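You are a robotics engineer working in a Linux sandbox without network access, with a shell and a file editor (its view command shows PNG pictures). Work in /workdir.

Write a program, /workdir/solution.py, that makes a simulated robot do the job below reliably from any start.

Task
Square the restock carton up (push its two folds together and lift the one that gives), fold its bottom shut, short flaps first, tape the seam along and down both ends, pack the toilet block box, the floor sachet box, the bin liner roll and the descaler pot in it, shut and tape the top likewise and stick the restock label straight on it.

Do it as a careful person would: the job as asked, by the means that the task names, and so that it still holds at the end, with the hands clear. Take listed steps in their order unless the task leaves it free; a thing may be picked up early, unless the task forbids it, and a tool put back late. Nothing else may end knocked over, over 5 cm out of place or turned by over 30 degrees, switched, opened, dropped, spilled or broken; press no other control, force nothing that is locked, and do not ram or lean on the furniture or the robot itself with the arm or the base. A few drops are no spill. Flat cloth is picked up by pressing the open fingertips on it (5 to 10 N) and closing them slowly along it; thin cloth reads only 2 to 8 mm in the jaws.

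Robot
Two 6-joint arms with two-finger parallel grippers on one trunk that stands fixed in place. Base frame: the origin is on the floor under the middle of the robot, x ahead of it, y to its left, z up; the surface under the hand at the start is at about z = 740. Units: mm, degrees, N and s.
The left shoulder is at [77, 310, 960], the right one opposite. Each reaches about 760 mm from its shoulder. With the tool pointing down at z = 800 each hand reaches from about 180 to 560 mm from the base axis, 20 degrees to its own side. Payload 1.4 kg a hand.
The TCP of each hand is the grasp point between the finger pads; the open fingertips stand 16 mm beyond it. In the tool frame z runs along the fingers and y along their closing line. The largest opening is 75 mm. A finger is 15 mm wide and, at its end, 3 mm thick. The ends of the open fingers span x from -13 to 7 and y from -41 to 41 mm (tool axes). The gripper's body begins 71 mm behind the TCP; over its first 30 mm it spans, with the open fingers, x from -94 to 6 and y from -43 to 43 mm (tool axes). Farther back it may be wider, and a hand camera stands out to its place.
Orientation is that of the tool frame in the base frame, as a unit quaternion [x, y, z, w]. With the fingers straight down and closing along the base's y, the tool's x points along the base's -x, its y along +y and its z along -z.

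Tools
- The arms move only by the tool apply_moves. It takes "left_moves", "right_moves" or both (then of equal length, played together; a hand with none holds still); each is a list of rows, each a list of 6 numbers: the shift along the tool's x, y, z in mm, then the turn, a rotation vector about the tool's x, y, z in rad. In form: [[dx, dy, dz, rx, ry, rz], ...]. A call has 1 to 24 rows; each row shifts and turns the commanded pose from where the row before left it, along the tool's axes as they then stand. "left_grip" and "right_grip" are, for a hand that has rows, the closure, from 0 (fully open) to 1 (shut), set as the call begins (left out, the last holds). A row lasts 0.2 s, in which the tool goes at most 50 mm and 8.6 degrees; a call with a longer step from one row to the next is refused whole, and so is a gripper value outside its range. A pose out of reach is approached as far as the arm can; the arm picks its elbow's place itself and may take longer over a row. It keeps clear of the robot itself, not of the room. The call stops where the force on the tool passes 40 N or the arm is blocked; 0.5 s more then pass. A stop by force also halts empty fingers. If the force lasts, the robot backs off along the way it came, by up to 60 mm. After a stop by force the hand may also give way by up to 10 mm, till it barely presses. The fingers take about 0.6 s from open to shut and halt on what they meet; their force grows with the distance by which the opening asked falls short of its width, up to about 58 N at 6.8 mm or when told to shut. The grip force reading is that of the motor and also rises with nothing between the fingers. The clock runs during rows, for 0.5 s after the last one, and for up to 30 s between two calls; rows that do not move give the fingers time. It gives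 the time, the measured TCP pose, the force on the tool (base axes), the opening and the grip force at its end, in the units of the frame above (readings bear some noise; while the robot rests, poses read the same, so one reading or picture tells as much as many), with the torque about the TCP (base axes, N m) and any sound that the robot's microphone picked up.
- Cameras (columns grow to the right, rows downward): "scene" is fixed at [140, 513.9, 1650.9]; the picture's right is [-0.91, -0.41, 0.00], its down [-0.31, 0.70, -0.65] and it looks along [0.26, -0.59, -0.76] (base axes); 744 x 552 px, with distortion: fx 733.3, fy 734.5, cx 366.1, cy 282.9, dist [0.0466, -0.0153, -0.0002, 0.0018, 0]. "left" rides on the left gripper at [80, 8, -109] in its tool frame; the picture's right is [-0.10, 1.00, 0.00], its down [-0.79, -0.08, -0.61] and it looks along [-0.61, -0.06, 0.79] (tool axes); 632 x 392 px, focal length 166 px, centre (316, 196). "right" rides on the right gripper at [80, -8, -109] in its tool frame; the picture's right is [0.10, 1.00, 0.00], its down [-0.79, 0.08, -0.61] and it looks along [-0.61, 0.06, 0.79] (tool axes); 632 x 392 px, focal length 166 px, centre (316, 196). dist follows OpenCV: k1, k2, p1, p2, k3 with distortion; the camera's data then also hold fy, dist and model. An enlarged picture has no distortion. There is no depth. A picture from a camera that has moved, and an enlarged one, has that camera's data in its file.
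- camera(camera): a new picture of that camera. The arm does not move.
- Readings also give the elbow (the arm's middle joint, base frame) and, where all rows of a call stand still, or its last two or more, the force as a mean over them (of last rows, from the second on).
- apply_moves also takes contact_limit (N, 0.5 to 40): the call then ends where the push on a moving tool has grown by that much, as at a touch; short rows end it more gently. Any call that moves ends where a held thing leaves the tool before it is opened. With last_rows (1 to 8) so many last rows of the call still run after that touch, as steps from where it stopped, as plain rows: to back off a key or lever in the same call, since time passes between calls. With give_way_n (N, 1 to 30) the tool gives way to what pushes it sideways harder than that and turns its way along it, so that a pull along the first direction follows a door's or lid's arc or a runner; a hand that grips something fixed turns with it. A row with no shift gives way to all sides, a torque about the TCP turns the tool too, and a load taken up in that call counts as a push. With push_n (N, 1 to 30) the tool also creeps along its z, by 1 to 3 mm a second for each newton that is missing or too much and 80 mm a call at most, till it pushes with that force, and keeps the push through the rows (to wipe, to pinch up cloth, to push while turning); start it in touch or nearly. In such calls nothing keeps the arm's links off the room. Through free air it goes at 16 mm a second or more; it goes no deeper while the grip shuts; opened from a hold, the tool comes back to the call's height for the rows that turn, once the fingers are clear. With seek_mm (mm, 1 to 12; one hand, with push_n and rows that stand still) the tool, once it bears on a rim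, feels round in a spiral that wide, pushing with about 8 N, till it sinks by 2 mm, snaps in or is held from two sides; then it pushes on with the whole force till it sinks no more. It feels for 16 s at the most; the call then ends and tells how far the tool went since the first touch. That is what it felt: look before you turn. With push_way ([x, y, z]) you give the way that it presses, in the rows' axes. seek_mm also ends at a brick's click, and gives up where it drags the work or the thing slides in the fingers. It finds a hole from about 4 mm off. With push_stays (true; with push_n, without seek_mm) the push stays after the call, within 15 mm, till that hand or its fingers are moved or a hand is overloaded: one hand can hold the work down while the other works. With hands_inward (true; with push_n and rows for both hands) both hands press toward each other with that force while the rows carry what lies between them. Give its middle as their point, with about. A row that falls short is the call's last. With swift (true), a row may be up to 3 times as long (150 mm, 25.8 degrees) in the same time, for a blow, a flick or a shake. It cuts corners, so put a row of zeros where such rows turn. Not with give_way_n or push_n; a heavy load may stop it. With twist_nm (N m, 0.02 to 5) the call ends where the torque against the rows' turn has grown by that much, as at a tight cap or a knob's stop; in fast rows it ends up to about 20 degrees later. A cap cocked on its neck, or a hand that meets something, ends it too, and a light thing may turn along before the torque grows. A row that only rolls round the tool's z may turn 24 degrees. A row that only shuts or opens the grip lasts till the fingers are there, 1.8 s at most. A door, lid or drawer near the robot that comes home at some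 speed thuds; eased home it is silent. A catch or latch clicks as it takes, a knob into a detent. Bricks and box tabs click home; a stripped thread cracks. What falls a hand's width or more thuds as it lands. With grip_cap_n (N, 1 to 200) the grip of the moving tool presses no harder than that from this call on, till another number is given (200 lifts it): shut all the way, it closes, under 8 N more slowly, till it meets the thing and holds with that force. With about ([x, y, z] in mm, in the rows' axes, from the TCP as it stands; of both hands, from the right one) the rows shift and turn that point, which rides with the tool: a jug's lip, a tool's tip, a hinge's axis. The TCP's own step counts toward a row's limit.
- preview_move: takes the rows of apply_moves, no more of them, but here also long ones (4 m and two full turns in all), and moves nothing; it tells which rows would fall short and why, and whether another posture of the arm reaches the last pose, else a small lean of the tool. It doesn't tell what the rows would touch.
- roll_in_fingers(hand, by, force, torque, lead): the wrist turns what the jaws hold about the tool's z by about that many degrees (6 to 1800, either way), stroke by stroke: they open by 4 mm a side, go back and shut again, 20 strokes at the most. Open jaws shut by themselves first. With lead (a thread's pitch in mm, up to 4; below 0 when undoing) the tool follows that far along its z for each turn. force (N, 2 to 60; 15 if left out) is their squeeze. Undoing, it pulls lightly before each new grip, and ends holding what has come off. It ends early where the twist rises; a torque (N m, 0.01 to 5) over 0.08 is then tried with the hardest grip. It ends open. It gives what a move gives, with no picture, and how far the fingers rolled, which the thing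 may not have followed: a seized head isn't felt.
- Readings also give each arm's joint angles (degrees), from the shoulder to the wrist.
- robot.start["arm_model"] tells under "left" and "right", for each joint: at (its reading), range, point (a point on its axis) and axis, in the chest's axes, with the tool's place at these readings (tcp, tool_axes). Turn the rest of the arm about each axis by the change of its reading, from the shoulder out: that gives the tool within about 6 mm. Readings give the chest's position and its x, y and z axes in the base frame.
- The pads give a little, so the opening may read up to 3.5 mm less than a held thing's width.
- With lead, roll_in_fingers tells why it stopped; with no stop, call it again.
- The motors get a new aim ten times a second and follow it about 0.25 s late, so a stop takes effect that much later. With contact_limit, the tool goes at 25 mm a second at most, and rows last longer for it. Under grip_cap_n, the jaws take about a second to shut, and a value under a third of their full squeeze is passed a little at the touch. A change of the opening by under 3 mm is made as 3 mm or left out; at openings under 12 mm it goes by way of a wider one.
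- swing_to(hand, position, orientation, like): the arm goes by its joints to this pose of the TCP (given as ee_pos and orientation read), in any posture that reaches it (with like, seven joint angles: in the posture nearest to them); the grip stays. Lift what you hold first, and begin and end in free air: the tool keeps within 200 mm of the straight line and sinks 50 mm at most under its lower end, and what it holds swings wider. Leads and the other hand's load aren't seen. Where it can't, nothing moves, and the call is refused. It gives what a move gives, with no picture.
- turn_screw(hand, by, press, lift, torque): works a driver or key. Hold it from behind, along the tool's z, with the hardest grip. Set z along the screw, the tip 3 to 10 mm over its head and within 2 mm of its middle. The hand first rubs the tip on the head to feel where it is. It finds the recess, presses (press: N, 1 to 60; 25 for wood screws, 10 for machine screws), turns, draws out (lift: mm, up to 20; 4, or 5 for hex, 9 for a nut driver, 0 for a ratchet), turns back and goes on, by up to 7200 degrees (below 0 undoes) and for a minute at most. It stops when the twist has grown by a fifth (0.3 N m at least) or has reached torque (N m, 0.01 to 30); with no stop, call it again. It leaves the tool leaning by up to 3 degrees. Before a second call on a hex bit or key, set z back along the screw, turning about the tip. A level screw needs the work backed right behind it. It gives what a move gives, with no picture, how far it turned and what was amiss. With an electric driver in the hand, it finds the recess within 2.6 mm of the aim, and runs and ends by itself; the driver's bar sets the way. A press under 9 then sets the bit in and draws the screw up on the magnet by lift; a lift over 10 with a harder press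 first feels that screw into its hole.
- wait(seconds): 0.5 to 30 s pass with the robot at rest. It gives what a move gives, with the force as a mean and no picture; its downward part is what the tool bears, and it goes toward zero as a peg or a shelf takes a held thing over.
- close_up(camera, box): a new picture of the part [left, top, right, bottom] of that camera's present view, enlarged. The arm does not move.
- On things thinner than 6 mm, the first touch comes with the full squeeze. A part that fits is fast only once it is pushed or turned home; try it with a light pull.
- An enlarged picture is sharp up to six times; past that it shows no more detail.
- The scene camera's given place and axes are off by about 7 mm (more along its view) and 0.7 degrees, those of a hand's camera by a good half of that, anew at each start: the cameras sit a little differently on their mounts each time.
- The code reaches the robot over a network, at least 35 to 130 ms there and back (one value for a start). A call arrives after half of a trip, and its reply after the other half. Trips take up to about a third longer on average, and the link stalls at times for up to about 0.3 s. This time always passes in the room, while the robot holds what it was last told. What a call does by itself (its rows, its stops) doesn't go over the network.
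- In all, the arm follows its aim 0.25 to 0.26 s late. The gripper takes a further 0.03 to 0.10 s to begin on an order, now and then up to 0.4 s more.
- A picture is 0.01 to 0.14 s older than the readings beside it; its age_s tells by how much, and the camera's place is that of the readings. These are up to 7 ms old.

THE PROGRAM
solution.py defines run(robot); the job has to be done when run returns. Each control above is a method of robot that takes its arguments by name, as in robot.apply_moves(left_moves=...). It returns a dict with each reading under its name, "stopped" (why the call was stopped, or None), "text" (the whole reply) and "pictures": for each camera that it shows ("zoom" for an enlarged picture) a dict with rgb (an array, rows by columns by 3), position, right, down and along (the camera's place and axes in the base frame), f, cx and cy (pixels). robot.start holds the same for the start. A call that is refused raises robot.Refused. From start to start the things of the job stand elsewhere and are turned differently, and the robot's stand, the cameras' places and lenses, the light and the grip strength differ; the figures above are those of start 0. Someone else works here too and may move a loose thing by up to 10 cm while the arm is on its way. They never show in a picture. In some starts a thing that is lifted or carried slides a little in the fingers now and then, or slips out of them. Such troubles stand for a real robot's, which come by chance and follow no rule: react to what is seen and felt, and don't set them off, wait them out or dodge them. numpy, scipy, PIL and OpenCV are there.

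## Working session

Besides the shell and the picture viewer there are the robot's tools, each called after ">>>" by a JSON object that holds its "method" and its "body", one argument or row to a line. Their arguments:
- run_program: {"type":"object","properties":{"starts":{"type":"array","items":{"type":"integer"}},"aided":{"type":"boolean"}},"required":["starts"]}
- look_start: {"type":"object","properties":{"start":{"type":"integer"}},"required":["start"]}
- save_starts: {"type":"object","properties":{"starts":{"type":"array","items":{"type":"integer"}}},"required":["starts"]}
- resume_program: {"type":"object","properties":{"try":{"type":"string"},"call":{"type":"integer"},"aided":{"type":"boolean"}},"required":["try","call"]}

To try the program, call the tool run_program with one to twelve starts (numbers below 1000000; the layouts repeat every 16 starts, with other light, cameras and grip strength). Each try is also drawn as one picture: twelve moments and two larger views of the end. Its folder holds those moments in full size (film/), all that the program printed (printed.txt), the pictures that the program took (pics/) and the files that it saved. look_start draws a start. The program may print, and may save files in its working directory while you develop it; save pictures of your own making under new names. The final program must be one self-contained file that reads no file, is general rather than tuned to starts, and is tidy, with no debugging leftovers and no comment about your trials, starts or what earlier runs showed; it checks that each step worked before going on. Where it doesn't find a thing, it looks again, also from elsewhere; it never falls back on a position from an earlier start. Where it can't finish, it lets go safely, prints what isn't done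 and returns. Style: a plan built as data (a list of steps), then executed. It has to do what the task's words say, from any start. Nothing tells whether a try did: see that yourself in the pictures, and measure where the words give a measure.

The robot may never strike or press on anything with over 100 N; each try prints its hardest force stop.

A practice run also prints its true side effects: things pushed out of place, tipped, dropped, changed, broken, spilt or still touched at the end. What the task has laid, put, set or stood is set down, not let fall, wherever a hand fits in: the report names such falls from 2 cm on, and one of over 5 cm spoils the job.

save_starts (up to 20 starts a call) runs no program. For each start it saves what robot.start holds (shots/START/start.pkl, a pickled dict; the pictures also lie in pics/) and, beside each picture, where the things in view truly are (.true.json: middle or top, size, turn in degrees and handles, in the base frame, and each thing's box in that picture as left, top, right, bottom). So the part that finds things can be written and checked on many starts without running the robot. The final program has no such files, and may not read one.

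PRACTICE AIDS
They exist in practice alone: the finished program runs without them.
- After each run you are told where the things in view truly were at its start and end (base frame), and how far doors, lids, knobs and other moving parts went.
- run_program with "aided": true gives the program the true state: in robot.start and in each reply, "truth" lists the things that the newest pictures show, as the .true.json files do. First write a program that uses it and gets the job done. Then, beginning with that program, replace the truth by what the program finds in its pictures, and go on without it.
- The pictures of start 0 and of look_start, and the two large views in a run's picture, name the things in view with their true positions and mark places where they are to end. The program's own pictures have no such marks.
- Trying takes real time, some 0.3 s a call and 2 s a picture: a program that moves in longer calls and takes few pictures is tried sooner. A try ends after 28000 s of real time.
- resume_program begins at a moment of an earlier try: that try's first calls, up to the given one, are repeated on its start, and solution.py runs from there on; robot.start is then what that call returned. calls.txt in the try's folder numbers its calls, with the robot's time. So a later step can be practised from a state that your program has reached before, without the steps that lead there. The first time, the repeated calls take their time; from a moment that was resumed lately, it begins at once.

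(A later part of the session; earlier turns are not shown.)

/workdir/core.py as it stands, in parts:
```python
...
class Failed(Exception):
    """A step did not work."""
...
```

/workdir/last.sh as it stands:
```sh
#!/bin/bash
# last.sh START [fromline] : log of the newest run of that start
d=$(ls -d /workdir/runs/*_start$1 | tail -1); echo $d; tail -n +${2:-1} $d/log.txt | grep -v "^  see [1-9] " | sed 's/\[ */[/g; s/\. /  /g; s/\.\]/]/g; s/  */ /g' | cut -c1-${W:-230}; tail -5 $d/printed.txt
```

>>> {"method": "run_program", "body": {
  "starts": [36,37,38,39,40,42,43,45,47],
  "aided": true
}}

```text
start 36: the program ran to its end; ended at 535 s after 227 calls; force stops 0; side effects: none; picture: runs/071_start36/film.png
truly, at the start (base frame, mm): toilet block box middle [523.0, 133.0, 760.0], turned -23.0 degrees; restock carton inside top [484.0, -137.0, 828.0], turned -91.0 degrees; floor sachet box middle [325.0, -61.0, 758.0], turned 50.0 degrees; bin liner roll middle [613.0, 249.0, 758.0], turned -164.0 degrees; descaler pot middle [394.0, 131.0, 760.0], turned -111.0 degrees; restock label middle [665.0, 113.0, 815.0], turned -91.0 degrees; restock carton left bottom flap middle [439.0, -102.0, 749.0], turned to 0.0 degrees (shut 90.0, open 0.0); restock carton front bottom flap middle [434.0, -137.0, 742.0], turned to 0.0 degrees (shut 90.0, open 0.0); restock carton back bottom flap middle [432.0, -307.0, 752.0], turned to 0.0 degrees (shut 90.0, open 0.0); restock carton left wall middle [529.0, -103.0, 749.0], turned to 2.0 degrees (shut 90.0, open 0.0); restock carton right bottom flap middle [435.0, -342.0, 745.0], turned to -0.0 degrees (shut 90.0, open 0.0); restock carton back wall middle [526.0, -308.0, 752.0], turned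 to 178.0 degrees (shut 90.0, open 0.0); restock carton right wall middle [525.0, -343.0, 745.0], turned to 2.0 degrees (shut 90.0, open 0.0); restock carton left top flap middle [619.0, -104.0, 749.0], turned to 0.0 degrees (shut 90.0, open 0.0); restock carton front top flap middle [622.0, -139.0, 742.0], turned to 0.0 degrees (shut 90.0, open 0.0); restock carton back top flap middle [620.0, -309.0, 752.0], turned to 0.0 degrees (shut 90.0, open 0.0)
truly, at the end (base frame, mm): restock carton middle [405.0, -188.0, 876.0], turned -25.0 degrees; toilet block box middle [523.0, 133.0, 760.0], turned -23.0 degrees; restock carton inside top [441.0, -109.0, 921.0], turned -25.0 degrees; floor sachet box middle [351.0, 225.0, 758.0], turned 41.0 degrees; bin liner roll middle [613.0, 249.0, 758.0], turned -164.0 degrees; descaler pot middle [394.0, 131.0, 760.0], turned -111.0 degrees; restock label middle [665.0, 113.0, 815.0], turned -91.0 degrees; restock carton front bottom flap middle [405.0, -189.0, 970.0], turned to -1.1 degrees (shut 90.0, open 0.0); restock carton left bottom flap middle [330.0, -58.0, 966.0], turned to -1.2 degrees (shut 90.0, open 0.0); restock carton right bottom flap middle [552.0, -160.0, 966.0], turned to 0.0 degrees (shut 90.0, open 0.0); restock carton left wall middle [331.0, -58.0, 876.0], turned to 89.6 degrees (shut 90.0, open 0.0); restock carton back bottom flap middle [479.0, -30.0, 970.0], turned to -0.9 degrees (shut 90.0, open 0.0); restock carton front top flap middle [405.0, -188.0, 783.0], turned to 0.1 degrees (shut 90.0, open 0.0); restock carton right wall middle [553.0, -160.0, 876.0], turned to 89.6 degrees (shut 90.0, open 0.0); restock carton back wall middle [479.0, -31.0, 876.0], turned to 90.4 degrees (shut 90.0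, open 0.0); restock carton left top flap middle [332.0, -59.0, 787.0], turned to 1.1 degrees (shut 90.0, open 0.0)
truly, parts that move: restock carton left bottom flap turns from 90 (shut) to 0 (open) degrees: 0 at the start, -12.1 to 0 on the way, -1.2 at the end; restock carton front bottom flap turns from 90 (shut) to 0 (open) degrees: 0 at the start, -1.5 to 0.1 on the way, -1.1 at the end; restock carton back bottom flap turns from 90 (shut) to 0 (open) degrees: 0 at the start, -6.7 to 4.5 on the way, -0.9 at the end; restock carton left wall turns from 90 (shut) to 0 (open) degrees: 2 at the start, 2 to 135 on the way, 89.6 at the end; restock carton right bottom flap turns from 90 (shut) to 0 (open) degrees: -0 at the start, -15.5 to -0 on the way, 0 at the end; restock carton back wall turns from 90 (shut) to 0 (open) degrees: 178 at the start, 45 to 178 on the way, 90.4 at the end; restock carton right wall turns from 90 (shut) to 0 (open) degrees: 2 at the start, 2 to 135 on the way, 89.6 at the end; restock carton left top flap turns from 90 (shut) to 0 (open) degrees: 0 at the start, 0 to 1.2 on the way, 1.1 at the end

start 37: the program ran to its end; ended at 1314 s after 611 calls; force stops 0; side effects: tape gun is still touched; picture: runs/071_start37/film.png
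truly, at the start (base frame, mm): restock carton middle [327.0, -169.0, 742.0], turned -147.0 degrees; toilet block box middle [483.0, 9.0, 760.0], turned -18.0 degrees; restock carton inside top [302.0, -131.0, 828.0], turned -147.0 degrees; floor sachet box middle [623.0, 205.0, 758.0], turned -138.0 degrees; bin liner roll middle [642.0, -16.0, 758.0], turned -151.0 degrees; descaler pot middle [421.0, 92.0, 760.0], turned 120.0 degrees; restock label middle [727.0, -107.0, 815.0], turned -164.0 degrees; restock carton left wall middle [356.0, -150.0, 749.0], turned to 2.0 degrees (shut 90.0, open 0.0); restock carton left top flap middle [405.0, -225.0, 749.0], turned to 0.0 degrees (shut 90.0, open 0.0); restock carton front top flap middle [378.0, -247.0, 742.0], turned to 0.0 degrees (shut 90.0, open 0.0); restock carton left bottom flap middle [307.0, -74.0, 749.0], turned to 0.0 degrees (shut 90.0, open 0.0); restock carton front bottom flap middle [275.0, -90.0, 742.0], turned to 0.0 degrees (shut 90.0, open 0.0); restock carton back wall middle [184.0, -261.0, 752.0], turned to 178.0 degrees (shut 90.0, open 0.0); restock carton back top flap middle [236.0, -340.0, 752.0], turned to 0.0 degrees (shut 90.0, open 0.0); restock carton back bottom flap middle [133.0, -183.0, 752.0], turned to 0.0 degrees (shut 90.0, open 0.0); restock carton right bottom flap middle [106.0, -205.0, 745.0], turned to -0.0 degrees (shut 90.0, open 0.0)
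truly, at the end (base frame, mm): restock carton middle [508.0, -66.0, 792.0], turned -43.0 degrees; toilet block box middle [442.0, -71.0, 767.0], turned -38.0 degrees; restock carton inside top [448.0, -129.0, 748.0], turned -43.0 degrees; bin liner roll middle [411.0, -129.0, 765.0], turned 142.0 degrees; descaler pot middle [480.0, -181.0, 768.0], turned 132.0 degrees; restock label middle [727.0, -107.0, 815.0], turned -164.0 degrees; red tape gun middle [154.0, -613.0, 808.0], turned 0.0 degrees; carton leaflet middle [528.0, -488.0, 873.0], turned -132.0 degrees
truly, parts that move: restock carton left wall turns from 90 (shut) to 0 (open) degrees: 2 at the start, 2 to 135 on the way, 87.7 at the end; restock carton left top flap turns from 90 (shut) to 0 (open) degrees: 0 at the start, 0 to 126.2 on the way, 88.9 at the end; restock carton front top flap turns from 90 (shut) to 0 (open) degrees: 0 at the start, -45.5 to 90.2 on the way, 53.1 at the end; restock carton left bottom flap turns from 90 (shut) to 0 (open) degrees: 0 at the start, 0 to 132.6 on the way, 89.7 at the end; restock carton front bottom flap turns from 90 (shut) to 0 (open) degrees: 0 at the start, -14.8 to 90.3 on the way, 90 at the end; restock carton back wall turns from 90 (shut) to 0 (open) degrees: 178 at the start, 45 to 178 on the way, 92.3 at the end; restock carton back top flap turns from 90 (shut) to 0 (open) degrees: 0 at the start, -14.5 to 90.3 on the way, 53.2 at the end; restock carton back bottom flap turns from 90 (shut) to 0 (open) degrees: 0 at the start, -46 to 90.3 on the way, 90 at the end

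start 38: the program ran to its end; ended at 1317 s after 623 calls; force stops 0; side effects: none; picture: runs/071_start38/film.png
truly, at the start (base frame, mm): restock carton middle [501.0, -135.0, 742.0], turned -79.0 degrees; toilet block box middle [502.0, 60.0, 760.0], turned -27.0 degrees; restock carton inside top [458.0, -144.0, 828.0], turned -79.0 degrees; floor sachet box middle [576.0, 195.0, 758.0], turned 142.0 degrees; bin liner roll middle [429.0, 190.0, 758.0], turned -56.0 degrees; descaler pot middle [636.0, 92.0, 760.0], turned 126.0 degrees; restock label middle [726.0, 149.0, 815.0], turned -87.0 degrees; restock carton left bottom flap middle [406.0, -118.0, 749.0], turned to 0.0 degrees (shut 90.0, open 0.0); restock carton front bottom flap middle [409.0, -153.0, 742.0], turned to 0.0 degrees (shut 90.0, open 0.0); restock carton left wall middle [495.0, -101.0, 749.0], turned to 2.0 degrees (shut 90.0, open 0.0); restock carton back bottom flap middle [442.0, -320.0, 752.0], turned to 0.0 degrees (shut 90.0, open 0.0); restock carton right bottom flap middle [452.0, -354.0, 745.0], turned to -0.0 degrees (shut 90.0, open 0.0); restock carton back wall middle [534.0, -302.0, 752.0], turned to 178.0 degrees (shut 90.0, open 0.0); restock carton left top flap middle [583.0, -84.0, 749.0], turned to 0.0 degrees (shut 90.0, open 0.0); restock carton front top flap middle [593.0, -117.0, 742.0], turned to 0.0 degrees (shut 90.0, open 0.0); restock carton right wall middle [540.0, -337.0, 745.0], turned to 2.0 degrees (shut 90.0, open 0.0)
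truly, at the end (base frame, mm): restock carton middle [517.0, -111.0, 792.0], turned -81.0 degrees; toilet block box middle [461.0, -71.0, 767.0], turned 102.0 degrees; restock carton inside top [432.0, -124.0, 748.0], turned -81.0 degrees; bin liner roll middle [400.0, -102.0, 765.0], turned -78.0 degrees; descaler pot middle [417.0, -192.0, 768.0], turned 41.0 degrees; restock label middle [417.0, -126.0, 845.0], turned -82.0 degrees; restock carton right top flap middle [442.0, -205.0, 839.0], turned to 89.9 degrees (shut 90.0, open 0.0); restock carton right wall middle [450.0, -248.0, 792.0], turned to 87.7 degrees (shut 90.0, open 0.0); restock carton back top flap middle [389.0, -137.0, 843.0], turned to 90.1 degrees (shut 90.0, open 0.0); restock carton back wall middle [347.0, -144.0, 792.0], turned to 92.3 degrees (shut 90.0, open 0.0); red tape gun middle [584.0, -532.0, 769.0], turned -2.0 degrees; restock carton front top flap middle [475.0, -118.0, 843.0], turned to 90.1 degrees (shut 90.0, open 0.0); restock carton back bottom flap middle [389.0, -137.0, 742.0], turned to 90.0 degrees (shut 90.0, open 0.0); restock carton left top flap middle [422.0, -49.0, 839.0], turned to 89.9 degrees (shut 90.0, open 0.0)
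truly, parts that move: restock carton left bottom flap turns from 90 (shut) to 0 (open) degrees: 0 at the start, 0 to 134.6 on the way, 89.7 at the end; restock carton front bottom flap turns from 90 (shut) to 0 (open) degrees: 0 at the start, -13.5 to 90.3 on the way, 90 at the end; restock carton left wall turns from 90 (shut) to 0 (open) degrees: 2 at the start, 2 to 135 on the way, 87.7 at the end; restock carton back bottom flap turns from 90 (shut) to 0 (open) degrees: 0 at the start, -48.7 to 90.2 on the way, 90 at the end; restock carton right bottom flap turns from 90 (shut) to 0 (open) degrees: -0 at the start, -0 to 134 on the way, 89.7 at the end; restock carton back wall turns from 90 (shut) to 0 (open) degrees: 178 at the start, 45 to 178 on the way, 92.3 at the end; restock carton left top flap turns from 90 (shut) to 0 (open) degrees: 0 at the start, 0 to 126.2 on the way, 89.9 at the end; restock carton front top flap turns from 90 (shut) to 0 (open) degrees: 0 at the start, -44.4 to 90.3 on the way, 90.1 at the end

start 39: the program ran to its end; ended at 1408 s after 677 calls; force stops 0; side effects: none; picture: runs/071_start39/film.png
truly, at the start (base frame, mm): restock carton middle [470.0, -35.0, 742.0], turned -90.0 degrees; toilet block box middle [365.0, 351.0, 760.0], turned -37.0 degrees; restock carton inside top [425.0, -35.0, 828.0], turned -90.0 degrees; floor sachet box middle [362.0, 162.0, 758.0], turned 135.0 degrees; bin liner roll middle [390.0, 265.0, 758.0], turned 1.0 degrees; descaler pot middle [559.0, 176.0, 760.0], turned 116.0 degrees; restock label middle [645.0, 215.0, 815.0], turned -90.0 degrees; restock carton left bottom flap middle [380.0, 0.0, 749.0], turned to 0.0 degrees (shut 90.0, open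 0.0); restock carton front bottom flap middle [376.0, -35.0, 742.0], turned to 0.0 degrees (shut 90.0, open 0.0); restock carton back bottom flap middle [376.0, -205.0, 752.0], turned to 0.0 degrees (shut 90.0, open 0.0); restock carton left wall middle [470.0, 0.0, 749.0], turned to 2.0 degrees (shut 90.0, open 0.0); restock carton back wall middle [470.0, -205.0, 752.0], turned to 178.0 degrees (shut 90.0, open 0.0); restock carton left top flap middle [560.0, 0.0, 749.0], turned to 0.0 degrees (shut 90.0, open 0.0); restock carton front top flap middle [564.0, -35.0, 742.0], turned to 0.0 degrees (shut 90.0, open 0.0); restock carton back top flap middle [564.0, -205.0, 752.0], turned to 0.0 degrees (shut 90.0, open 0.0)
truly, at the end (base frame, mm): restock carton middle [577.0, -107.0, 792.0], turned -83.0 degrees; toilet block box middle [523.0, -68.0, 767.0], turned 101.0 degrees; restock carton inside top [491.0, -118.0, 748.0], turned -83.0 degrees; floor sachet box middle [551.0, -163.0, 765.0], turned 108.0 degrees; bin liner roll middle [463.0, -98.0, 765.0], turned -76.0 degrees; descaler pot middle [490.0, -180.0, 768.0], turned 71.0 degrees; restock label middle [482.0, -121.0, 845.0], turned -83.0 degrees; red tape gun middle [496.0, -475.0, 769.0], turned 9.0 degrees; restock carton right top flap middle [501.0, -200.0, 839.0], turned to 89.7 degrees (shut 90.0, open 0.0); restock carton right wall middle [508.0, -242.0, 792.0], turned to 87.9 degrees (shut 90.0, open 0.0); restock carton back top flap middle [449.0, -130.0, 843.0], turned to 89.9 degrees (shut 90.0, open 0.0); restock carton back wall middle [406.0, -136.0, 792.0], turned to 92.1 degrees (shut 90.0, open 0.0); restock carton back bottom flap middle [449.0, -130.0, 742.0], turned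 to 90.0 degrees (shut 90.0, open 0.0); restock carton front top flap middle [535.0, -113.0, 843.0], turned to 89.9 degrees (shut 90.0, open 0.0)
truly, parts that move: restock carton left bottom flap turns from 90 (shut) to 0 (open) degrees: 0 at the start, 0 to 134 on the way, 89.7 at the end; restock carton front bottom flap turns from 90 (shut) to 0 (open) degrees: 0 at the start, -27.8 to 90.3 on the way, 90 at the end; restock carton back bottom flap turns from 90 (shut) to 0 (open) degrees: 0 at the start, -42.8 to 90.2 on the way, 90 at the end; restock carton left wall turns from 90 (shut) to 0 (open) degrees: 2 at the start, 2 to 135 on the way, 87.9 at the end; restock carton back wall turns from 90 (shut) to 0 (open) degrees: 178 at the start, 45 to 178 on the way, 92.1 at the end; restock carton left top flap turns from 90 (shut) to 0 (open) degrees: 0 at the start, 0 to 126.2 on the way, 89.7 at the end; restock carton front top flap turns from 90 (shut) to 0 (open) degrees: 0 at the start, -45.4 to 89.9 on the way, 89.9 at the end; restock carton back top flap turns from 90 (shut) to 0 (open) degrees: 0 at the start, -12.9 to 90.3 on the way, 89.9 at the end

start 40: the program ran to its end; ended at 1379 s after 691 calls; force stops 0; side effects: none; picture: runs/071_start40/film.png
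truly, at the start (base frame, mm): restock carton middle [486.0, -176.0, 742.0], turned -97.0 degrees; toilet block box middle [419.0, 19.0, 760.0], turned 143.0 degrees; restock carton inside top [441.0, -170.0, 828.0], turned -97.0 degrees; floor sachet box middle [599.0, 65.0, 758.0], turned 126.0 degrees; bin liner roll middle [377.0, 199.0, 758.0], turned -83.0 degrees; descaler pot middle [454.0, 117.0, 760.0], turned -105.0 degrees; restock label middle [725.0, 60.0, 815.0], turned -61.0 degrees; restock carton left bottom flap middle [401.0, -130.0, 749.0], turned to 0.0 degrees (shut 90.0, open 0.0); restock carton front bottom flap middle [393.0, -164.0, 742.0], turned to 0.0 degrees (shut 90.0, open 0.0); restock carton left wall middle [490.0, -141.0, 749.0], turned to 2.0 degrees (shut 90.0, open 0.0); restock carton back bottom flap middle [371.0, -333.0, 752.0], turned to 0.0 degrees (shut 90.0, open 0.0); restock carton back wall middle [464.0, -344.0, 752.0], turned to 178.0 degrees (shut 90.0, open 0.0); restock carton left top flap middle [579.0, -152.0, 749.0], turned to 0.0 degrees (shut 90.0, open 0.0); restock carton front top flap middle [579.0, -188.0, 742.0], turned to 0.0 degrees (shut 90.0, open 0.0); restock carton back top flap middle [557.0, -356.0, 752.0], turned to 0.0 degrees (shut 90.0, open 0.0)
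truly, at the end (base frame, mm): restock carton middle [546.0, -48.0, 792.0], turned -42.0 degrees; toilet block box middle [493.0, -52.0, 767.0], turned -41.0 degrees; restock carton inside top [488.0, -113.0, 748.0], turned -42.0 degrees; floor sachet box middle [568.0, -114.0, 765.0], turned 131.0 degrees; bin liner roll middle [440.0, -99.0, 765.0], turned -38.0 degrees; descaler pot middle [528.0, -160.0, 768.0], turned -104.0 degrees; restock label middle [484.0, -127.0, 845.0], turned -41.0 degrees; red tape gun middle [516.0, -549.0, 769.0], turned 13.0 degrees; restock carton back wall middle [435.0, -182.0, 792.0], turned to 92.3 degrees (shut 90.0, open 0.0); restock carton back top flap middle [464.0, -150.0, 843.0], turned to 90.0 degrees (shut 90.0, open 0.0); restock carton right top flap middle [548.0, -169.0, 839.0], turned to 89.7 degrees (shut 90.0, open 0.0); restock carton back bottom flap middle [464.0, -150.0, 742.0], turned to 90.0 degrees (shut 90.0, open 0.0); restock carton right wall middle [582.0, -196.0, 792.0], turned to 87.7 degrees (shut 90.0, open 0.0); restock carton left top flap middle [433.0, -61.0, 839.0], turned to 89.7 degrees (shut 90.0, open 0.0)
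truly, parts that move: restock carton left bottom flap turns from 90 (shut) to 0 (open) degrees: 0 at the start, 0 to 134.6 on the way, 89.7 at the end; restock carton front bottom flap turns from 90 (shut) to 0 (open) degrees: 0 at the start, -13.5 to 90.3 on the way, 90 at the end; restock carton left wall turns from 90 (shut) to 0 (open) degrees: 2 at the start, 2 to 135 on the way, 87.7 at the end; restock carton back bottom flap turns from 90 (shut) to 0 (open) degrees: 0 at the start, -46.3 to 90 on the way, 90 at the end; restock carton back wall turns from 90 (shut) to 0 (open) degrees: 178 at the start, 45 to 178 on the way, 92.3 at the end; restock carton left top flap turns from 90 (shut) to 0 (open) degrees: 0 at the start, 0 to 126.3 on the way, 89.7 at the end; restock carton front top flap turns from 90 (shut) to 0 (open) degrees: 0 at the start, -48.9 to 89.8 on the way, 89.8 at the end; restock carton back top flap turns from 90 (shut) to 0 (open) degrees: 0 at the start, -13.6 to 90.3 on the way, 90 at the end

start 42: the program ran to its end; ended at 1261 s after 591 calls; force stops 0; side effects: tape gun is still touched; picture: runs/071_start42/film.png
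truly, at the start (base frame, mm): restock carton middle [452.0, -285.0, 742.0], turned -73.0 degrees; toilet block box middle [355.0, -53.0, 760.0], turned -99.0 degrees; restock carton inside top [409.0, -299.0, 828.0], turned -73.0 degrees; floor sachet box middle [501.0, 1.0, 758.0], turned 21.0 degrees; bin liner roll middle [421.0, 129.0, 758.0], turned 30.0 degrees; descaler pot middle [617.0, 158.0, 760.0], turned 140.0 degrees; restock label middle [647.0, -44.0, 815.0], turned -64.0 degrees; restock carton left bottom flap middle [356.0, -279.0, 749.0], turned to 0.0 degrees (shut 90.0, open 0.0); restock carton front bottom flap middle [362.0, -313.0, 742.0], turned to 0.0 degrees (shut 90.0, open 0.0); restock carton left wall middle [441.0, -252.0, 749.0], turned to 2.0 degrees (shut 90.0, open 0.0); restock carton back bottom flap middle [413.0, -476.0, 752.0], turned to 0.0 degrees (shut 90.0, open 0.0); restock carton left top flap middle [527.0, -225.0, 749.0], turned to 0.0 degrees (shut 90.0, open 0.0); restock carton back wall middle [502.0, -448.0, 752.0], turned to 178.0 degrees (shut 90.0, open 0.0); restock carton front top flap middle [541.0, -257.0, 742.0], turned to 0.0 degrees (shut 90.0, open 0.0); restock carton back top flap middle [592.0, -420.0, 752.0], turned to 0.0 degrees (shut 90.0, open 0.0)
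truly, at the end (base frame, mm): restock carton middle [509.0, -63.0, 792.0], turned -44.0 degrees; toilet block box middle [452.0, -63.0, 767.0], turned 137.0 degrees; restock carton inside top [448.0, -125.0, 748.0], turned -44.0 degrees; floor sachet box middle [524.0, -128.0, 765.0], turned -36.0 degrees; bin liner roll middle [418.0, -119.0, 765.0], turned 137.0 degrees; restock label middle [647.0, -44.0, 815.0], turned -64.0 degrees; red tape gun middle [441.0, -635.0, 818.0], turned 31.0 degrees
truly, parts that move: restock carton left bottom flap turns from 90 (shut) to 0 (open) degrees: 0 at the start, 0 to 128.5 on the way, 89.7 at the end; restock carton front bottom flap turns from 90 (shut) to 0 (open) degrees: 0 at the start, -14 to 90.3 on the way, 90 at the end; restock carton left wall turns from 90 (shut) to 0 (open) degrees: 2 at the start, 2 to 135 on the way, 87.7 at the end; restock carton back bottom flap turns from 90 (shut) to 0 (open) degrees: 0 at the start, -40.3 to 90 on the way, 90 at the end; restock carton left top flap turns from 90 (shut) to 0 (open) degrees: 0 at the start, 0 to 126.3 on the way, 89.8 at the end; restock carton back wall turns from 90 (shut) to 0 (open) degrees: 178 at the start, 45 to 178 on the way, 92.3 at the end; restock carton front top flap turns from 90 (shut) to 0 (open) degrees: 0 at the start, -49.7 to 89.8 on the way, 89.8 at the end; restock carton back top flap turns from 90 (shut) to 0 (open) degrees: 0 at the start, -14.1 to 90.3 on the way, 90.1 at the end

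start 43: the program ran to its end; ended at 1760 s after 845 calls; force stops 0; side effects: none; picture: runs/071_start43/film.png
truly, at the start (base frame, mm): toilet block box middle [410.0, 25.0, 760.0], turned -13.0 degrees; restock carton inside top [465.0, -188.0, 828.0], turned -88.0 degrees; floor sachet box middle [549.0, 75.0, 758.0], turned 25.0 degrees; bin liner roll middle [408.0, 142.0, 758.0], turned 35.0 degrees; descaler pot middle [518.0, 255.0, 760.0], turned -44.0 degrees; restock label middle [749.0, 39.0, 815.0], turned -60.0 degrees; restock carton left bottom flap middle [418.0, -155.0, 749.0], turned to 0.0 degrees (shut 90.0, open 0.0); restock carton front bottom flap middle [416.0, -190.0, 742.0], turned to 0.0 degrees (shut 90.0, open 0.0); restock carton left wall middle [508.0, -151.0, 749.0], turned to 2.0 degrees (shut 90.0, open 0.0); restock carton back bottom flap middle [423.0, -360.0, 752.0], turned to 0.0 degrees (shut 90.0, open 0.0); restock carton back wall middle [517.0, -356.0, 752.0], turned to 178.0 degrees (shut 90.0, open 0.0); restock carton left top flap middle [598.0, -147.0, 749.0], turned to 0.0 degrees (shut 90.0, open 0.0); restock carton front top flap middle [604.0, -182.0, 742.0], turned to 0.0 degrees (shut 90.0, open 0.0); restock carton back top flap middle [610.0, -352.0, 752.0], turned to 0.0 degrees (shut 90.0, open 0.0)
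truly, at the end (base frame, mm): restock carton middle [562.0, -68.0, 792.0], turned -51.0 degrees; toilet block box middle [496.0, -58.0, 767.0], turned 133.0 degrees; restock carton inside top [495.0, -123.0, 748.0], turned -51.0 degrees; floor sachet box middle [572.0, -142.0, 765.0], turned -38.0 degrees; bin liner roll middle [459.0, -117.0, 765.0], turned 132.0 degrees; descaler pot middle [516.0, -182.0, 768.0], turned -50.0 degrees; restock label middle [749.0, 39.0, 815.0], turned -60.0 degrees; restock carton back wall middle [432.0, -183.0, 792.0], turned to 92.3 degrees (shut 90.0, open 0.0); restock carton back top flap middle [458.0, -161.0, 869.0], turned to 52.3 degrees (shut 90.0, open 0.0); restock carton back bottom flap middle [465.0, -156.0, 742.0], turned to 90.0 degrees (shut 90.0, open 0.0); restock carton right top flap middle [545.0, -188.0, 840.0], turned to 88.9 degrees (shut 90.0, open 0.0); restock carton left top flap middle [449.0, -63.0, 842.0], turned to 85.8 degrees (shut 90.0, open 0.0); restock carton right wall middle [574.0, -220.0, 792.0], turned to 87.7 degrees (shut 90.0, open 0.0); restock carton left wall middle [420.0, -31.0, 792.0], turned to 87.7 degrees (shut 90.0, open 0.0); restock carton left bottom flap middle [449.0, -63.0, 745.0], turned to 89.7 degrees (shut 90.0, open 0.0); restock carton front bottom flap middle [529.0, -96.0, 742.0], turned to 90.0 degrees (shut 90.0, open 0.0)
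truly, parts that move: restock carton left bottom flap turns from 90 (shut) to 0 (open) degrees: 0 at the start, 0 to 130.7 on the way, 89.7 at the end; restock carton front bottom flap turns from 90 (shut) to 0 (open) degrees: 0 at the start, -28.5 to 90.3 on the way, 90 at the end; restock carton left wall turns from 90 (shut) to 0 (open) degrees: 2 at the start, 2 to 135 on the way, 87.7 at the end; restock carton back bottom flap turns from 90 (shut) to 0 (open) degrees: 0 at the start, -39.6 to 90 on the way, 90 at the end; restock carton back wall turns from 90 (shut) to 0 (open) degrees: 178 at the start, 45 to 178 on the way, 92.3 at the end; restock carton left top flap turns from 90 (shut) to 0 (open) degrees: 0 at the start, 0 to 126.2 on the way, 85.8 at the end; restock carton front top flap turns from 90 (shut) to 0 (open) degrees: 0 at the start, -54 to 71.4 on the way, -23.6 at the end; restock carton back top flap turns from 90 (shut) to 0 (open) degrees: 0 at the start, -13.7 to 90.3 on the way, 52.3 at the end

start 45: the program ran to its end; ended at 752 s after 300 calls; force stops 0; side effects: none; picture: runs/071_start45/film.png
truly, at the start (base frame, mm): toilet block box middle [413.0, 52.0, 760.0], turned -89.0 degrees; restock carton inside top [425.0, -135.0, 828.0], turned -90.0 degrees; floor sachet box middle [512.0, 168.0, 758.0], turned -58.0 degrees; bin liner roll middle [341.0, 87.0, 758.0], turned -95.0 degrees; descaler pot middle [394.0, 235.0, 760.0], turned 109.0 degrees; restock label middle [645.0, 115.0, 815.0], turned -90.0 degrees; restock carton left bottom flap middle [380.0, -100.0, 749.0], turned to 0.0 degrees (shut 90.0, open 0.0); restock carton front bottom flap middle [376.0, -135.0, 742.0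], turned to 0.0 degrees (shut 90.0, open 0.0); restock carton left wall middle [470.0, -100.0, 749.0], turned to 2.0 degrees (shut 90.0, open 0.0); restock carton back bottom flap middle [376.0, -305.0, 752.0], turned to 0.0 degrees (shut 90.0, open 0.0); restock carton right bottom flap middle [380.0, -340.0, 745.0], turned to -0.0 degrees (shut 90.0, open 0.0); restock carton back wall middle [470.0, -305.0, 752.0], turned to 178.0 degrees (shut 90.0, open 0.0); restock carton left top flap middle [560.0, -100.0, 749.0], turned to 0.0 degrees (shut 90.0, open 0.0); restock carton front top flap middle [564.0, -135.0, 742.0], turned to 0.0 degrees (shut 90.0, open 0.0); restock carton right wall middle [470.0, -340.0, 745.0], turned to 2.0 degrees (shut 90.0, open 0.0)
truly, at the end (base frame, mm): restock carton middle [340.0, -231.0, 876.0], turned -61.0 degrees; toilet block box middle [351.0, -500.0, 760.0], turned 139.0 degrees; restock carton inside top [416.0, -189.0, 921.0], turned -61.0 degrees; floor sachet box middle [512.0, 168.0, 758.0], turned -58.0 degrees; bin liner roll middle [349.0, 88.0, 758.0], turned -141.0 degrees; descaler pot middle [394.0, 235.0, 760.0], turned 109.0 degrees; restock label middle [645.0, 115.0, 815.0], turned -90.0 degrees; restock carton right bottom flap middle [474.0, -295.0, 966.0], turned to 1.4 degrees (shut 90.0, open 0.0); restock carton front bottom flap middle [341.0, -230.0, 970.0], turned to 1.5 degrees (shut 90.0, open 0.0); restock carton right wall middle [475.0, -296.0, 876.0], turned to 90.0 degrees (shut 90.0, open 0.0); restock carton back bottom flap middle [494.0, -147.0, 970.0], turned to -1.4 degrees (shut 90.0, open 0.0); restock carton left bottom flap middle [358.0, -81.0, 966.0], turned to -1.4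 degrees (shut 90.0, open 0.0); restock carton right top flap middle [475.0, -297.0, 787.0], turned to -1.4 degrees (shut 90.0, open 0.0); restock carton back wall middle [493.0, -148.0, 876.0], turned to 90.0 degrees (shut 90.0, open 0.0); restock carton front top flap middle [341.0, -231.0, 783.0], turned to 1.0 degrees (shut 90.0, open 0.0); restock carton left wall middle [358.0, -82.0, 876.0], turned to 90.0 degrees (shut 90.0, open 0.0)
truly, parts that move: restock carton left bottom flap turns from 90 (shut) to 0 (open) degrees: 0 at the start, -6.4 to 0.4 on the way, -1.4 at the end; restock carton front bottom flap turns from 90 (shut) to 0 (open) degrees: 0 at the start, -2.6 to 1.5 on the way, 1.5 at the end; restock carton left wall turns from 90 (shut) to 0 (open) degrees: 2 at the start, 2 to 135 on the way, 90 at the end; restock carton back bottom flap turns from 90 (shut) to 0 (open) degrees: 0 at the start, -6.1 to 3.6 on the way, -1.4 at the end; restock carton right bottom flap turns from 90 (shut) to 0 (open) degrees: -0 at the start, -12.9 to 1.4 on the way, 1.4 at the end; restock carton back wall turns from 90 (shut) to 0 (open) degrees: 178 at the start, 45 to 178 on the way, 90 at the end; restock carton left top flap turns from 90 (shut) to 0 (open) degrees: 0 at the start, 0 to 0 on the way, 0 at the end; restock carton front top flap turns from 90 (shut) to 0 (open) degrees: 0 at the start, -1.8 to 1.9 on the way, 1 at the end

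start 47: the program ran to its end; ended at 1344 s after 617 calls; force stops 0; side effects: none; picture: runs/071_start47/film.png
truly, at the start (base frame, mm): toilet block box middle [321.0, 54.0, 760.0], turned -54.0 degrees; restock carton inside top [459.0, -106.0, 828.0], turned -97.0 degrees; floor sachet box middle [338.0, 255.0, 758.0], turned -12.0 degrees; bin liner roll middle [325.0, 160.0, 758.0], turned -13.0 degrees; descaler pot middle [446.0, 122.0, 760.0], turned -168.0 degrees; restock label middle [634.0, 104.0, 815.0], turned -73.0 degrees; restock carton back bottom flap middle [388.0, -268.0, 752.0], turned to 0.0 degrees (shut 90.0, open 0.0); restock carton front bottom flap middle [410.0, -99.0, 742.0], turned to 0.0 degrees (shut 90.0, open 0.0); restock carton right bottom flap middle [388.0, -303.0, 745.0], turned to -0.0 degrees (shut 90.0, open 0.0); restock carton back wall middle [481.0, -280.0, 752.0], turned to 178.0 degrees (shut 90.0, open 0.0); restock carton left bottom flap middle [419.0, -65.0, 749.0], turned to 0.0 degrees (shut 90.0, open 0.0); restock carton right wall middle [477.0, -315.0, 745.0], turned to 2.0 degrees (shut 90.0, open 0.0); restock carton left wall middle [508.0, -77.0, 749.0], turned to 2.0 degrees (shut 90.0, open 0.0); restock carton back top flap middle [574.0, -292.0, 752.0], turned to 0.0 degrees (shut 90.0, open 0.0); restock carton right top flap middle [566.0, -326.0, 745.0], turned to -0.0 degrees (shut 90.0, open 0.0); restock carton front top flap middle [596.0, -124.0, 742.0], turned to 0.0 degrees (shut 90.0, open 0.0)
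truly, at the end (base frame, mm): restock carton middle [512.0, -58.0, 792.0], turned -43.0 degrees; toilet block box middle [447.0, -57.0, 767.0], turned -39.0 degrees; restock carton inside top [453.0, -122.0, 748.0], turned -43.0 degrees; floor sachet box middle [527.0, -125.0, 765.0], turned -32.0 degrees; bin liner roll middle [411.0, -111.0, 765.0], turned 140.0 degrees; descaler pot middle [487.0, -175.0, 768.0], turned 165.0 degrees; restock label middle [634.0, 104.0, 815.0], turned -73.0 degrees; restock carton back top flap middle [422.0, -164.0, 869.0], turned to 53.2 degrees (shut 90.0, open 0.0); restock carton right top flap middle [512.0, -179.0, 840.0], turned to 88.9 degrees (shut 90.0, open 0.0); restock carton front top flap middle [489.0, -84.0, 869.0], turned to 53.0 degrees (shut 90.0, open 0.0); restock carton back wall middle [399.0, -190.0, 792.0], turned to 92.3 degrees (shut 90.0, open 0.0); restock carton right wall middle [544.0, -207.0, 792.0], turned to 87.7 degrees (shut 90.0, open 0.0); restock carton left top flap middle [399.0, -69.0, 840.0], turned to 88.9 degrees (shut 90.0, open 0.0); restock carton back bottom flap middle [428.0, -158.0, 742.0], turned to 90.0 degrees (shut 90.0, open 0.0); restock carton front bottom flap middle [483.0, -90.0, 742.0], turned to 90.0 degrees (shut 90.0, open 0.0); restock carton left wall middle [366.0, -41.0, 792.0], turned to 87.7 degrees (shut 90.0, open 0.0)
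truly, parts that move: restock carton back bottom flap turns from 90 (shut) to 0 (open) degrees: 0 at the start, -47.8 to 90.2 on the way, 90 at the end; restock carton front bottom flap turns from 90 (shut) to 0 (open) degrees: 0 at the start, -13.7 to 90.3 on the way, 90 at the end; restock carton right bottom flap turns from 90 (shut) to 0 (open) degrees: -0 at the start, -0 to 137.3 on the way, 89.7 at the end; restock carton back wall turns from 90 (shut) to 0 (open) degrees: 178 at the start, 45 to 178 on the way, 92.3 at the end; restock carton left bottom flap turns from 90 (shut) to 0 (open) degrees: 0 at the start, 0 to 132.3 on the way, 89.7 at the end; restock carton right wall turns from 90 (shut) to 0 (open) degrees: 2 at the start, 2 to 135 on the way, 87.7 at the end; restock carton left wall turns from 90 (shut) to 0 (open) degrees: 2 at the start, 2 to 135 on the way, 87.7 at the end; restock carton back top flap turns from 90 (shut) to 0 (open) degrees: 0 at the start, -13.2 to 90.3 on the way, 53.2 at the end
```

```bash
cd /workdir; cat > tr.sh <<'EOF'
#!/bin/bash
# tr.sh RUN : troubles of each start
for d in /workdir/runs/$1_start*; do echo "== ${d##*/} $(grep '#####' $d/log.txt | tail -1 | cut -c7-)"; awk '/^#####/{k=$2} /TROUBLE/{print "  ["k"]",substr($0,15)} /^(Traceback|[A-Za-z]*Error)/{print "  ",$0} /rips|seam|stuck |The job|Not done/{printf "    {%s}\n",$0}' $d/log.txt | sed 's/Failed(//; s/\[ */[/g; s/  */ /g' | cut -c1-${W:-170}; done
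EOF
chmod +x tr.sh; ./tr.sh 071
```

```text
== 071_start36 5 spread the long bottom flaps t 504.3 call 215 cpu 208 real 1248 MB 283 2432
 [6] 'the carton was not where it had been') [761, 421, 391, 100]
 [5] 'the hands cannot reach the flaps') [761, 403, 389]
 [5] 'the hands cannot reach the flaps') [761, 403, 389]
 [5] 'the hands cannot reach the flaps') [761, 403, 389]
 [5] 'the hands cannot reach the flaps') [761, 403, 389]
 [5] 'the hands cannot reach the flaps') [761, 403, 389]
 {PRINT Not done: spread the long bottom flaps; fold the short bottom flaps in; bend the near bottom flap over them; shut the near bottom flap; bend the far bottom flap; 
== 071_start37 26 tape the top t 1216.5 call 556 cpu 190 real 2925 MB 294 2612
 { rips 1 9 2}
 { seam 0.98}
 [12] 'the robot stopped: stopped in row 3 (left hand): the arm was blocked (hand on something outside); the commanded pose is now the measured one') [761, 335, 25, 35, 3
 [12] 'the carton has slipped from between the hands') [761, 335, 29]
 [16] 'the floor sachet box was not where it had been') [761, 399, 251, 100]
 [26] 'the roller is stuck') [761, 567, 541]
 [26] 'something is in the way of the tape gun') [492, 469, 294, 279]
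 [26] 'something is in the way of the tape gun') [492, 469, 294, 279]
 [26] 'something is in the way of the tape gun') [492, 469, 294, 279]
 Traceback (most recent call last):
 SystemError: enough
== 071_start38 32 draw the hands clear t 1312.2 call 622 cpu 197 real 3413 MB 283 3033
 [1] 'the toilet block box was not where it had been') [761, 172, 157, 301, 251, 100]
 { rips 1 9 2}
 { seam 1.0}
 { rips 2 9 3}
 { seam 1.0}
 { stuck [-4.8 3.5] -0.73 [80. 65.5]}
 {PRINT The job is done.}
== 071_start39 32 draw the hands clear t 1401.9 call 676 cpu 205 real 3443 MB 289 3211
 [11] 'the robot stopped: stopped in row 24 (right hand): the arm was blocked; the commanded pose is now the measured one') [761, 564, 143, 420, 413, 35, 393]
 [11] 'the robot stopped: stopped in row 1 (right hand): the arm was blocked; the commanded pose is now the measured one') [492, 460, 413, 35, 393]
 { rips 1 9 2}
 { seam 1.0}
 [12] 'the carton has slipped from between the hands') [761, 335, 29]
 { rips 2 9 3}
 { seam 1.0}
 { stuck [0.4 6. ] -0.37 [80. 74.1]}
 {PRINT The job is done.}
== 071_start40 32 draw the hands clear t 1373.5 call 690 cpu 209 real 3436 MB 289 3343
 { rips 1 9 2}
 { seam 0.96}
 [12] 'the carton has slipped from between the hands') [761, 335, 29]
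 [15] 'the carton was not where it had been') [761, 403, 100]
 [17] 'the carton was not where it had been') [761, 403, 100]
 { rips 2 8 3}
 { seam 1.0}
 { stuck [1.6 0.9] 0.75 [88.9 81.2]}
 {PRINT The job is done.}
== 071_start42 19 lay the tape gun ready t 1260.6 call 591 cpu 203 real 3320 MB 291 2927
 { rips 1 9 2}
 { seam 0.96}
 [12] 'the carton has slipped from between the hands') [761, 335, 29]
 { rips 2 9 3}
 [26] 'something is in the way of the tape gun') [761, 591, 294, 279]
 [26] 'something is in the way of the tape gun') [492, 469, 294, 279]
 [26] 'something is in the way of the tape gun') [492, 469, 294, 279]
 [26] 'something is in the way of the tape gun') [492, 469, 294, 279]
 Traceback (most recent call last):
 KeyError: 'tape gun'
== 071_start43 26 tape the top t 1649.6 call 795 cpu 218 real 4411 MB 285 3521
 { rips 1 9 2}
 { seam 1.0}
 [12] 'the carton has slipped from between the hands') [761, 335, 29]
 { rips 1 0 1}
 { seam 0.03}
 {PRINT Could not tape the top: the tape does not cover the seam and both ends.}
 [26] 'the tape does not cover the seam and both ends') [761, 597]
 {!!!!! TROUBLE 'the tape does not cover the seam and both ends') [761, 597]}
 [23] 'the carton has slipped from between the hands') [761, 480, 57, 29]
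 [26] 'the left hand cannot reach to hold the carton') [761, 574, 551, 132]
 [26] 'the left hand cannot reach to hold the carton') [761, 574, 551, 132]
 [26] 'the left hand cannot reach to hold the carton') [761, 574, 551, 132]
 { rips 1 0 1}
 { seam 0.0}
 {PRINT Could not tape the top: the tape does not cover the seam and both ends.}
 [26] 'the tape does not cover the seam and both ends') [761, 597]
 {!!!!! TROUBLE 'the tape does not cover the seam and both ends') [761, 597]}
 {'the tape does not cover the seam and both ends')}
 {core.Failed: the tape does not cover the seam and both ends}
 Traceback (most recent call last):
 SystemError: enough
== 071_start45 5 spread the long bottom flaps t 743.2 call 299 cpu 323 real 1724 MB 283 2449
 [3] 'the carton was not where it had been') [761, 293, 100]
 [3] 'the carton was not where it had been') [761, 293, 100]
 [3] 'the carton was not where it had been') [761, 293, 100]
 [5] 'the carton was not where it had been') [761, 403, 391, 100]
 [6] 'the carton was not where it had been') [761, 421, 391, 100]
 [5] 'the hands cannot reach the flaps') [761, 403, 389]
 [5] 'the hands cannot reach the flaps') [761, 403, 389]
 Traceback (most recent call last):
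 SystemError: enough
== 071_start47 25 shut the far top flap t 1298.7 call 598 cpu 194 real 3211 MB 288 2702
 { rips 1 8 2}
 { seam 1.0}
 [12] 'the carton has slipped from between the hands') [761, 335, 29]
 [25] 'the robot stopped: stopped in row 4 (left hand): the arm was blocked (hand on something outside); the commanded pose is now the measured one') [761, 525, 35, 393]
 [25] 'the robot stopped: stopped in row 4 (left hand): the arm was blocked (hand on something outside); the commanded pose is now the measured one') [761, 525, 35, 393]
 [25] 'the robot stopped: stopped in row 4 (left hand): the arm was blocked (hand on something outside); the commanded pose is now the measured one') [761, 525, 35, 393]
 [25] 'the robot stopped: stopped in row 4 (left hand): the arm was blocked (hand on something outside); the commanded pose is now the measured one') [761, 525, 35, 393]
 [25] 'the robot stopped: stopped in row 4 (left hand): the arm was blocked (hand on something outside); the commanded pose is now the measured one') [761, 525, 35, 393]
 {PRINT Not done: shut the far top flap; tape the top; put the tape gun back; turn the carton for the label; peel the label off; lay the label on the carton; press the la
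```

```bash
cd /workdir && W=210 ./last.sh 36 | sed -n '/##### 3/,$p' | head -48; ls runs/071_start36/w | head -40
```

```text
##### 3 stand it bottom up t 196.2 call 102 cpu 62 real 625 MB 283 2404
 stand up right score 1.57 top 70 z [0.7 0 -0.7]
 see 13 carton 1 [516 -181 827] 91 [59 32] ERR [-3 -0 -2] -0.0
pinched #109 t215 | l [308 455 992] err [4 4 4] F[1 0 1] w0 | r [605 -185 1025] err [-1 -0 -4] F[-4 -1 -0] w3
 [628 -175 888] hd 90 z [81 2 -59] bB-7 bT0 bW98 fB0 lB0 lW82 rB0 rT0 rW82
tipped #112 t223 | l [308 455 992] err [4 4 5] F[1 1 0] w0 | r [439 -139 1023] err [4 -1 3] F[-4 -2 -2] w3
 [389 -139 895] hd 97 z [33 4 -94] bB4 bT0 bW97 fB0 lB0 lW83 rB0 rT0 rW83
 see 14 carton 1 [436 -130 876] 100 [71 29] ERR [4 -2 0] 3.5
##### 4 lay the tape gun ready t 234.5 call 118 cpu 66 real 690 MB 283 2379
 carry tape gun score 0.97 right [630 -570] 30
 see 15 tape gun 1 [649 -621 769] 14 [75 45] ERR [6 2 0] 0.0
gripped #124 t248 | l [308 455 993] err [3 4 5] F[1 0 -1] w0 | r [451 -634 757] err [-1 1 -0] F[-6 4 2] w22
 rB0 rT0 rW82
lowered #129 t253 | l [308 455 993] err [3 4 5] F[1 1 0] w0 | r [444 -641 760] err [-1 -3 3] F[-6 9 -1] w22
 rB0 rT0 rW82
##### 5 spread the long bottom flaps t 256.3 call 132 cpu 67 real 721 MB 283 2415
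 astride both score 0.8 [-2 -9 3] [6 -3 7] [2 -9 4] [8 -3 5]
 see 16 carton 2 [429 -129 876] 103 [55 23] ERR [21 -1 -0] -2.3
spread #140 t279 | l [259 -159 988] err [-12 3 -3] F[2 1 3] w66 | r [594 -111 995] err [5 -7 6] F[-9 -1 7] w66
 [396 -138 875] hd 154 z [-4 -1 -100] bB-2 bW116 fB-2 fT-2 lB-12 lT1 lW64 rB-16 rW64
free #142 t283 | l [339 -137 1038] err [1 2 -3] F[3 -3 1] w66 | r [522 -124 1060] err [2 -4 -5] F[2 -1 -3] w66
 [441 -109 876] hd 155 z [-1 -0 -100] bB-1 bW90 fB-1 fT0 lB-1 lT1 lW90 rB0 rW90
##### 6 fold the short bottom flaps in t 282.9 call 142 cpu 72 real 772 MB 283 2395
 astride both score 0.39 [1 -9 4] [5 8 4] [-1 9 4] [7 -5 5]
 see 17 carton 2 [444 -110 876] 86 [72 17] ERR [3 -0 -0] -69.5
 see 18 carton 2 [487 -124 876] 144 [65 23] ERR [46 -14 -0] -10.7
PRINT Could not fold the short bottom flaps in: the carton was not where it had been.
!!!!! TROUBLE Failed('the carton was not where it had been') [761, 421, 391, 100]
trouble #151 t309 | l [397 -15 1052] err [2 2 -2] F[8 -4 5] w36 | r [464 -246 1040] err [-1 0 -2] F[-4 1 -2] w36
 [441 -109 876] hd 155 z [-1 -0 -100] bB-1 bW90 fB-1 fT0 lB-1 lT1 lW90 rB0 rW90
 see 19 carton 1 [481 -121 876] 149 [63 20] ERR [40 -12 -0] -6.3
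 see 20 carton 2 [482 -132 876] 160 [70 16] ERR [40 -22 -0] 4.5
 see 21 carton 4 [478 -141 876] 156 [71 21] ERR [36 -33 -0] 1.3
##### 5 spread the long bottom flaps t 379.5 call 168 cpu 158 real 1005 MB 283 2353
 astride both score -1.05 [7 -5 6] [7 -1 7] [-2 -9 3] [-7 -4 6]
PRINT Could not spread the long bottom flaps: the hands cannot reach the flaps.
!!!!! TROUBLE Failed('the hands cannot reach the flaps') [761, 403, 389]
trouble #169 t380 | l [358 86 1008] err [1 -0 0] F[-5 0 -1] w56 | r [422 -295 1082] err [0 -0 -1] F[-3 -1 -2] w56
 [442 -109 876] hd 155 z [-0 0 -100] bB-1 bT2 bW90 fB-1 lB-1 lT1 lW90 rB0 rW90
 see 22 carton 1 [471 -138 876] 151 [54 28] ERR [30 -29 -0] -3.8
##### 5 spread the long bottom flaps t 428.2 call 180 cpu 166 real 1100 MB 283 2343
 astride both score -1.0 [5 -8 4] [8 1 6] [-1 -9 4] [-3 -3 9]
PRINT Could not spread the long bottom flaps: the hands cannot reach the flaps.
!!!!! TROUBLE Failed('the hands cannot reach the flaps') [761, 403, 389]
trouble #181 t428 | l [303 452 989] err [-1 0 1] F[3 2 1] w74 | r [361 -294 1021] err [0 -1 -3] F[0 2 0] w75
 [441 -109 876] hd 155 z [-1 -0 -100] bB-1 bW90 fB-1 fT0 lB-1 lT1 lW90 rB0 rW90
 see 23 carton 1 [468 -125 876] 155 [60 22] ERR [26 -16 -0] 0.2
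##### 5 spread the long bottom flaps t 450.3 call 191 cpu 175 real 1143 MB 283 2338
0054 gripped.png
0059 lowered.png
0080 lifted.png
0090 lifted.png
0096 pressed.png
0098 over.png
0109 pinched.png
0112 tipped.png
0124 gripped.png
0129 lowered.png
0140 spread.png
0142 free.png
0151 trouble.png
0169 trouble.png
0181 trouble.png
0192 trouble.png
0204 trouble.png
0216 trouble.png
```

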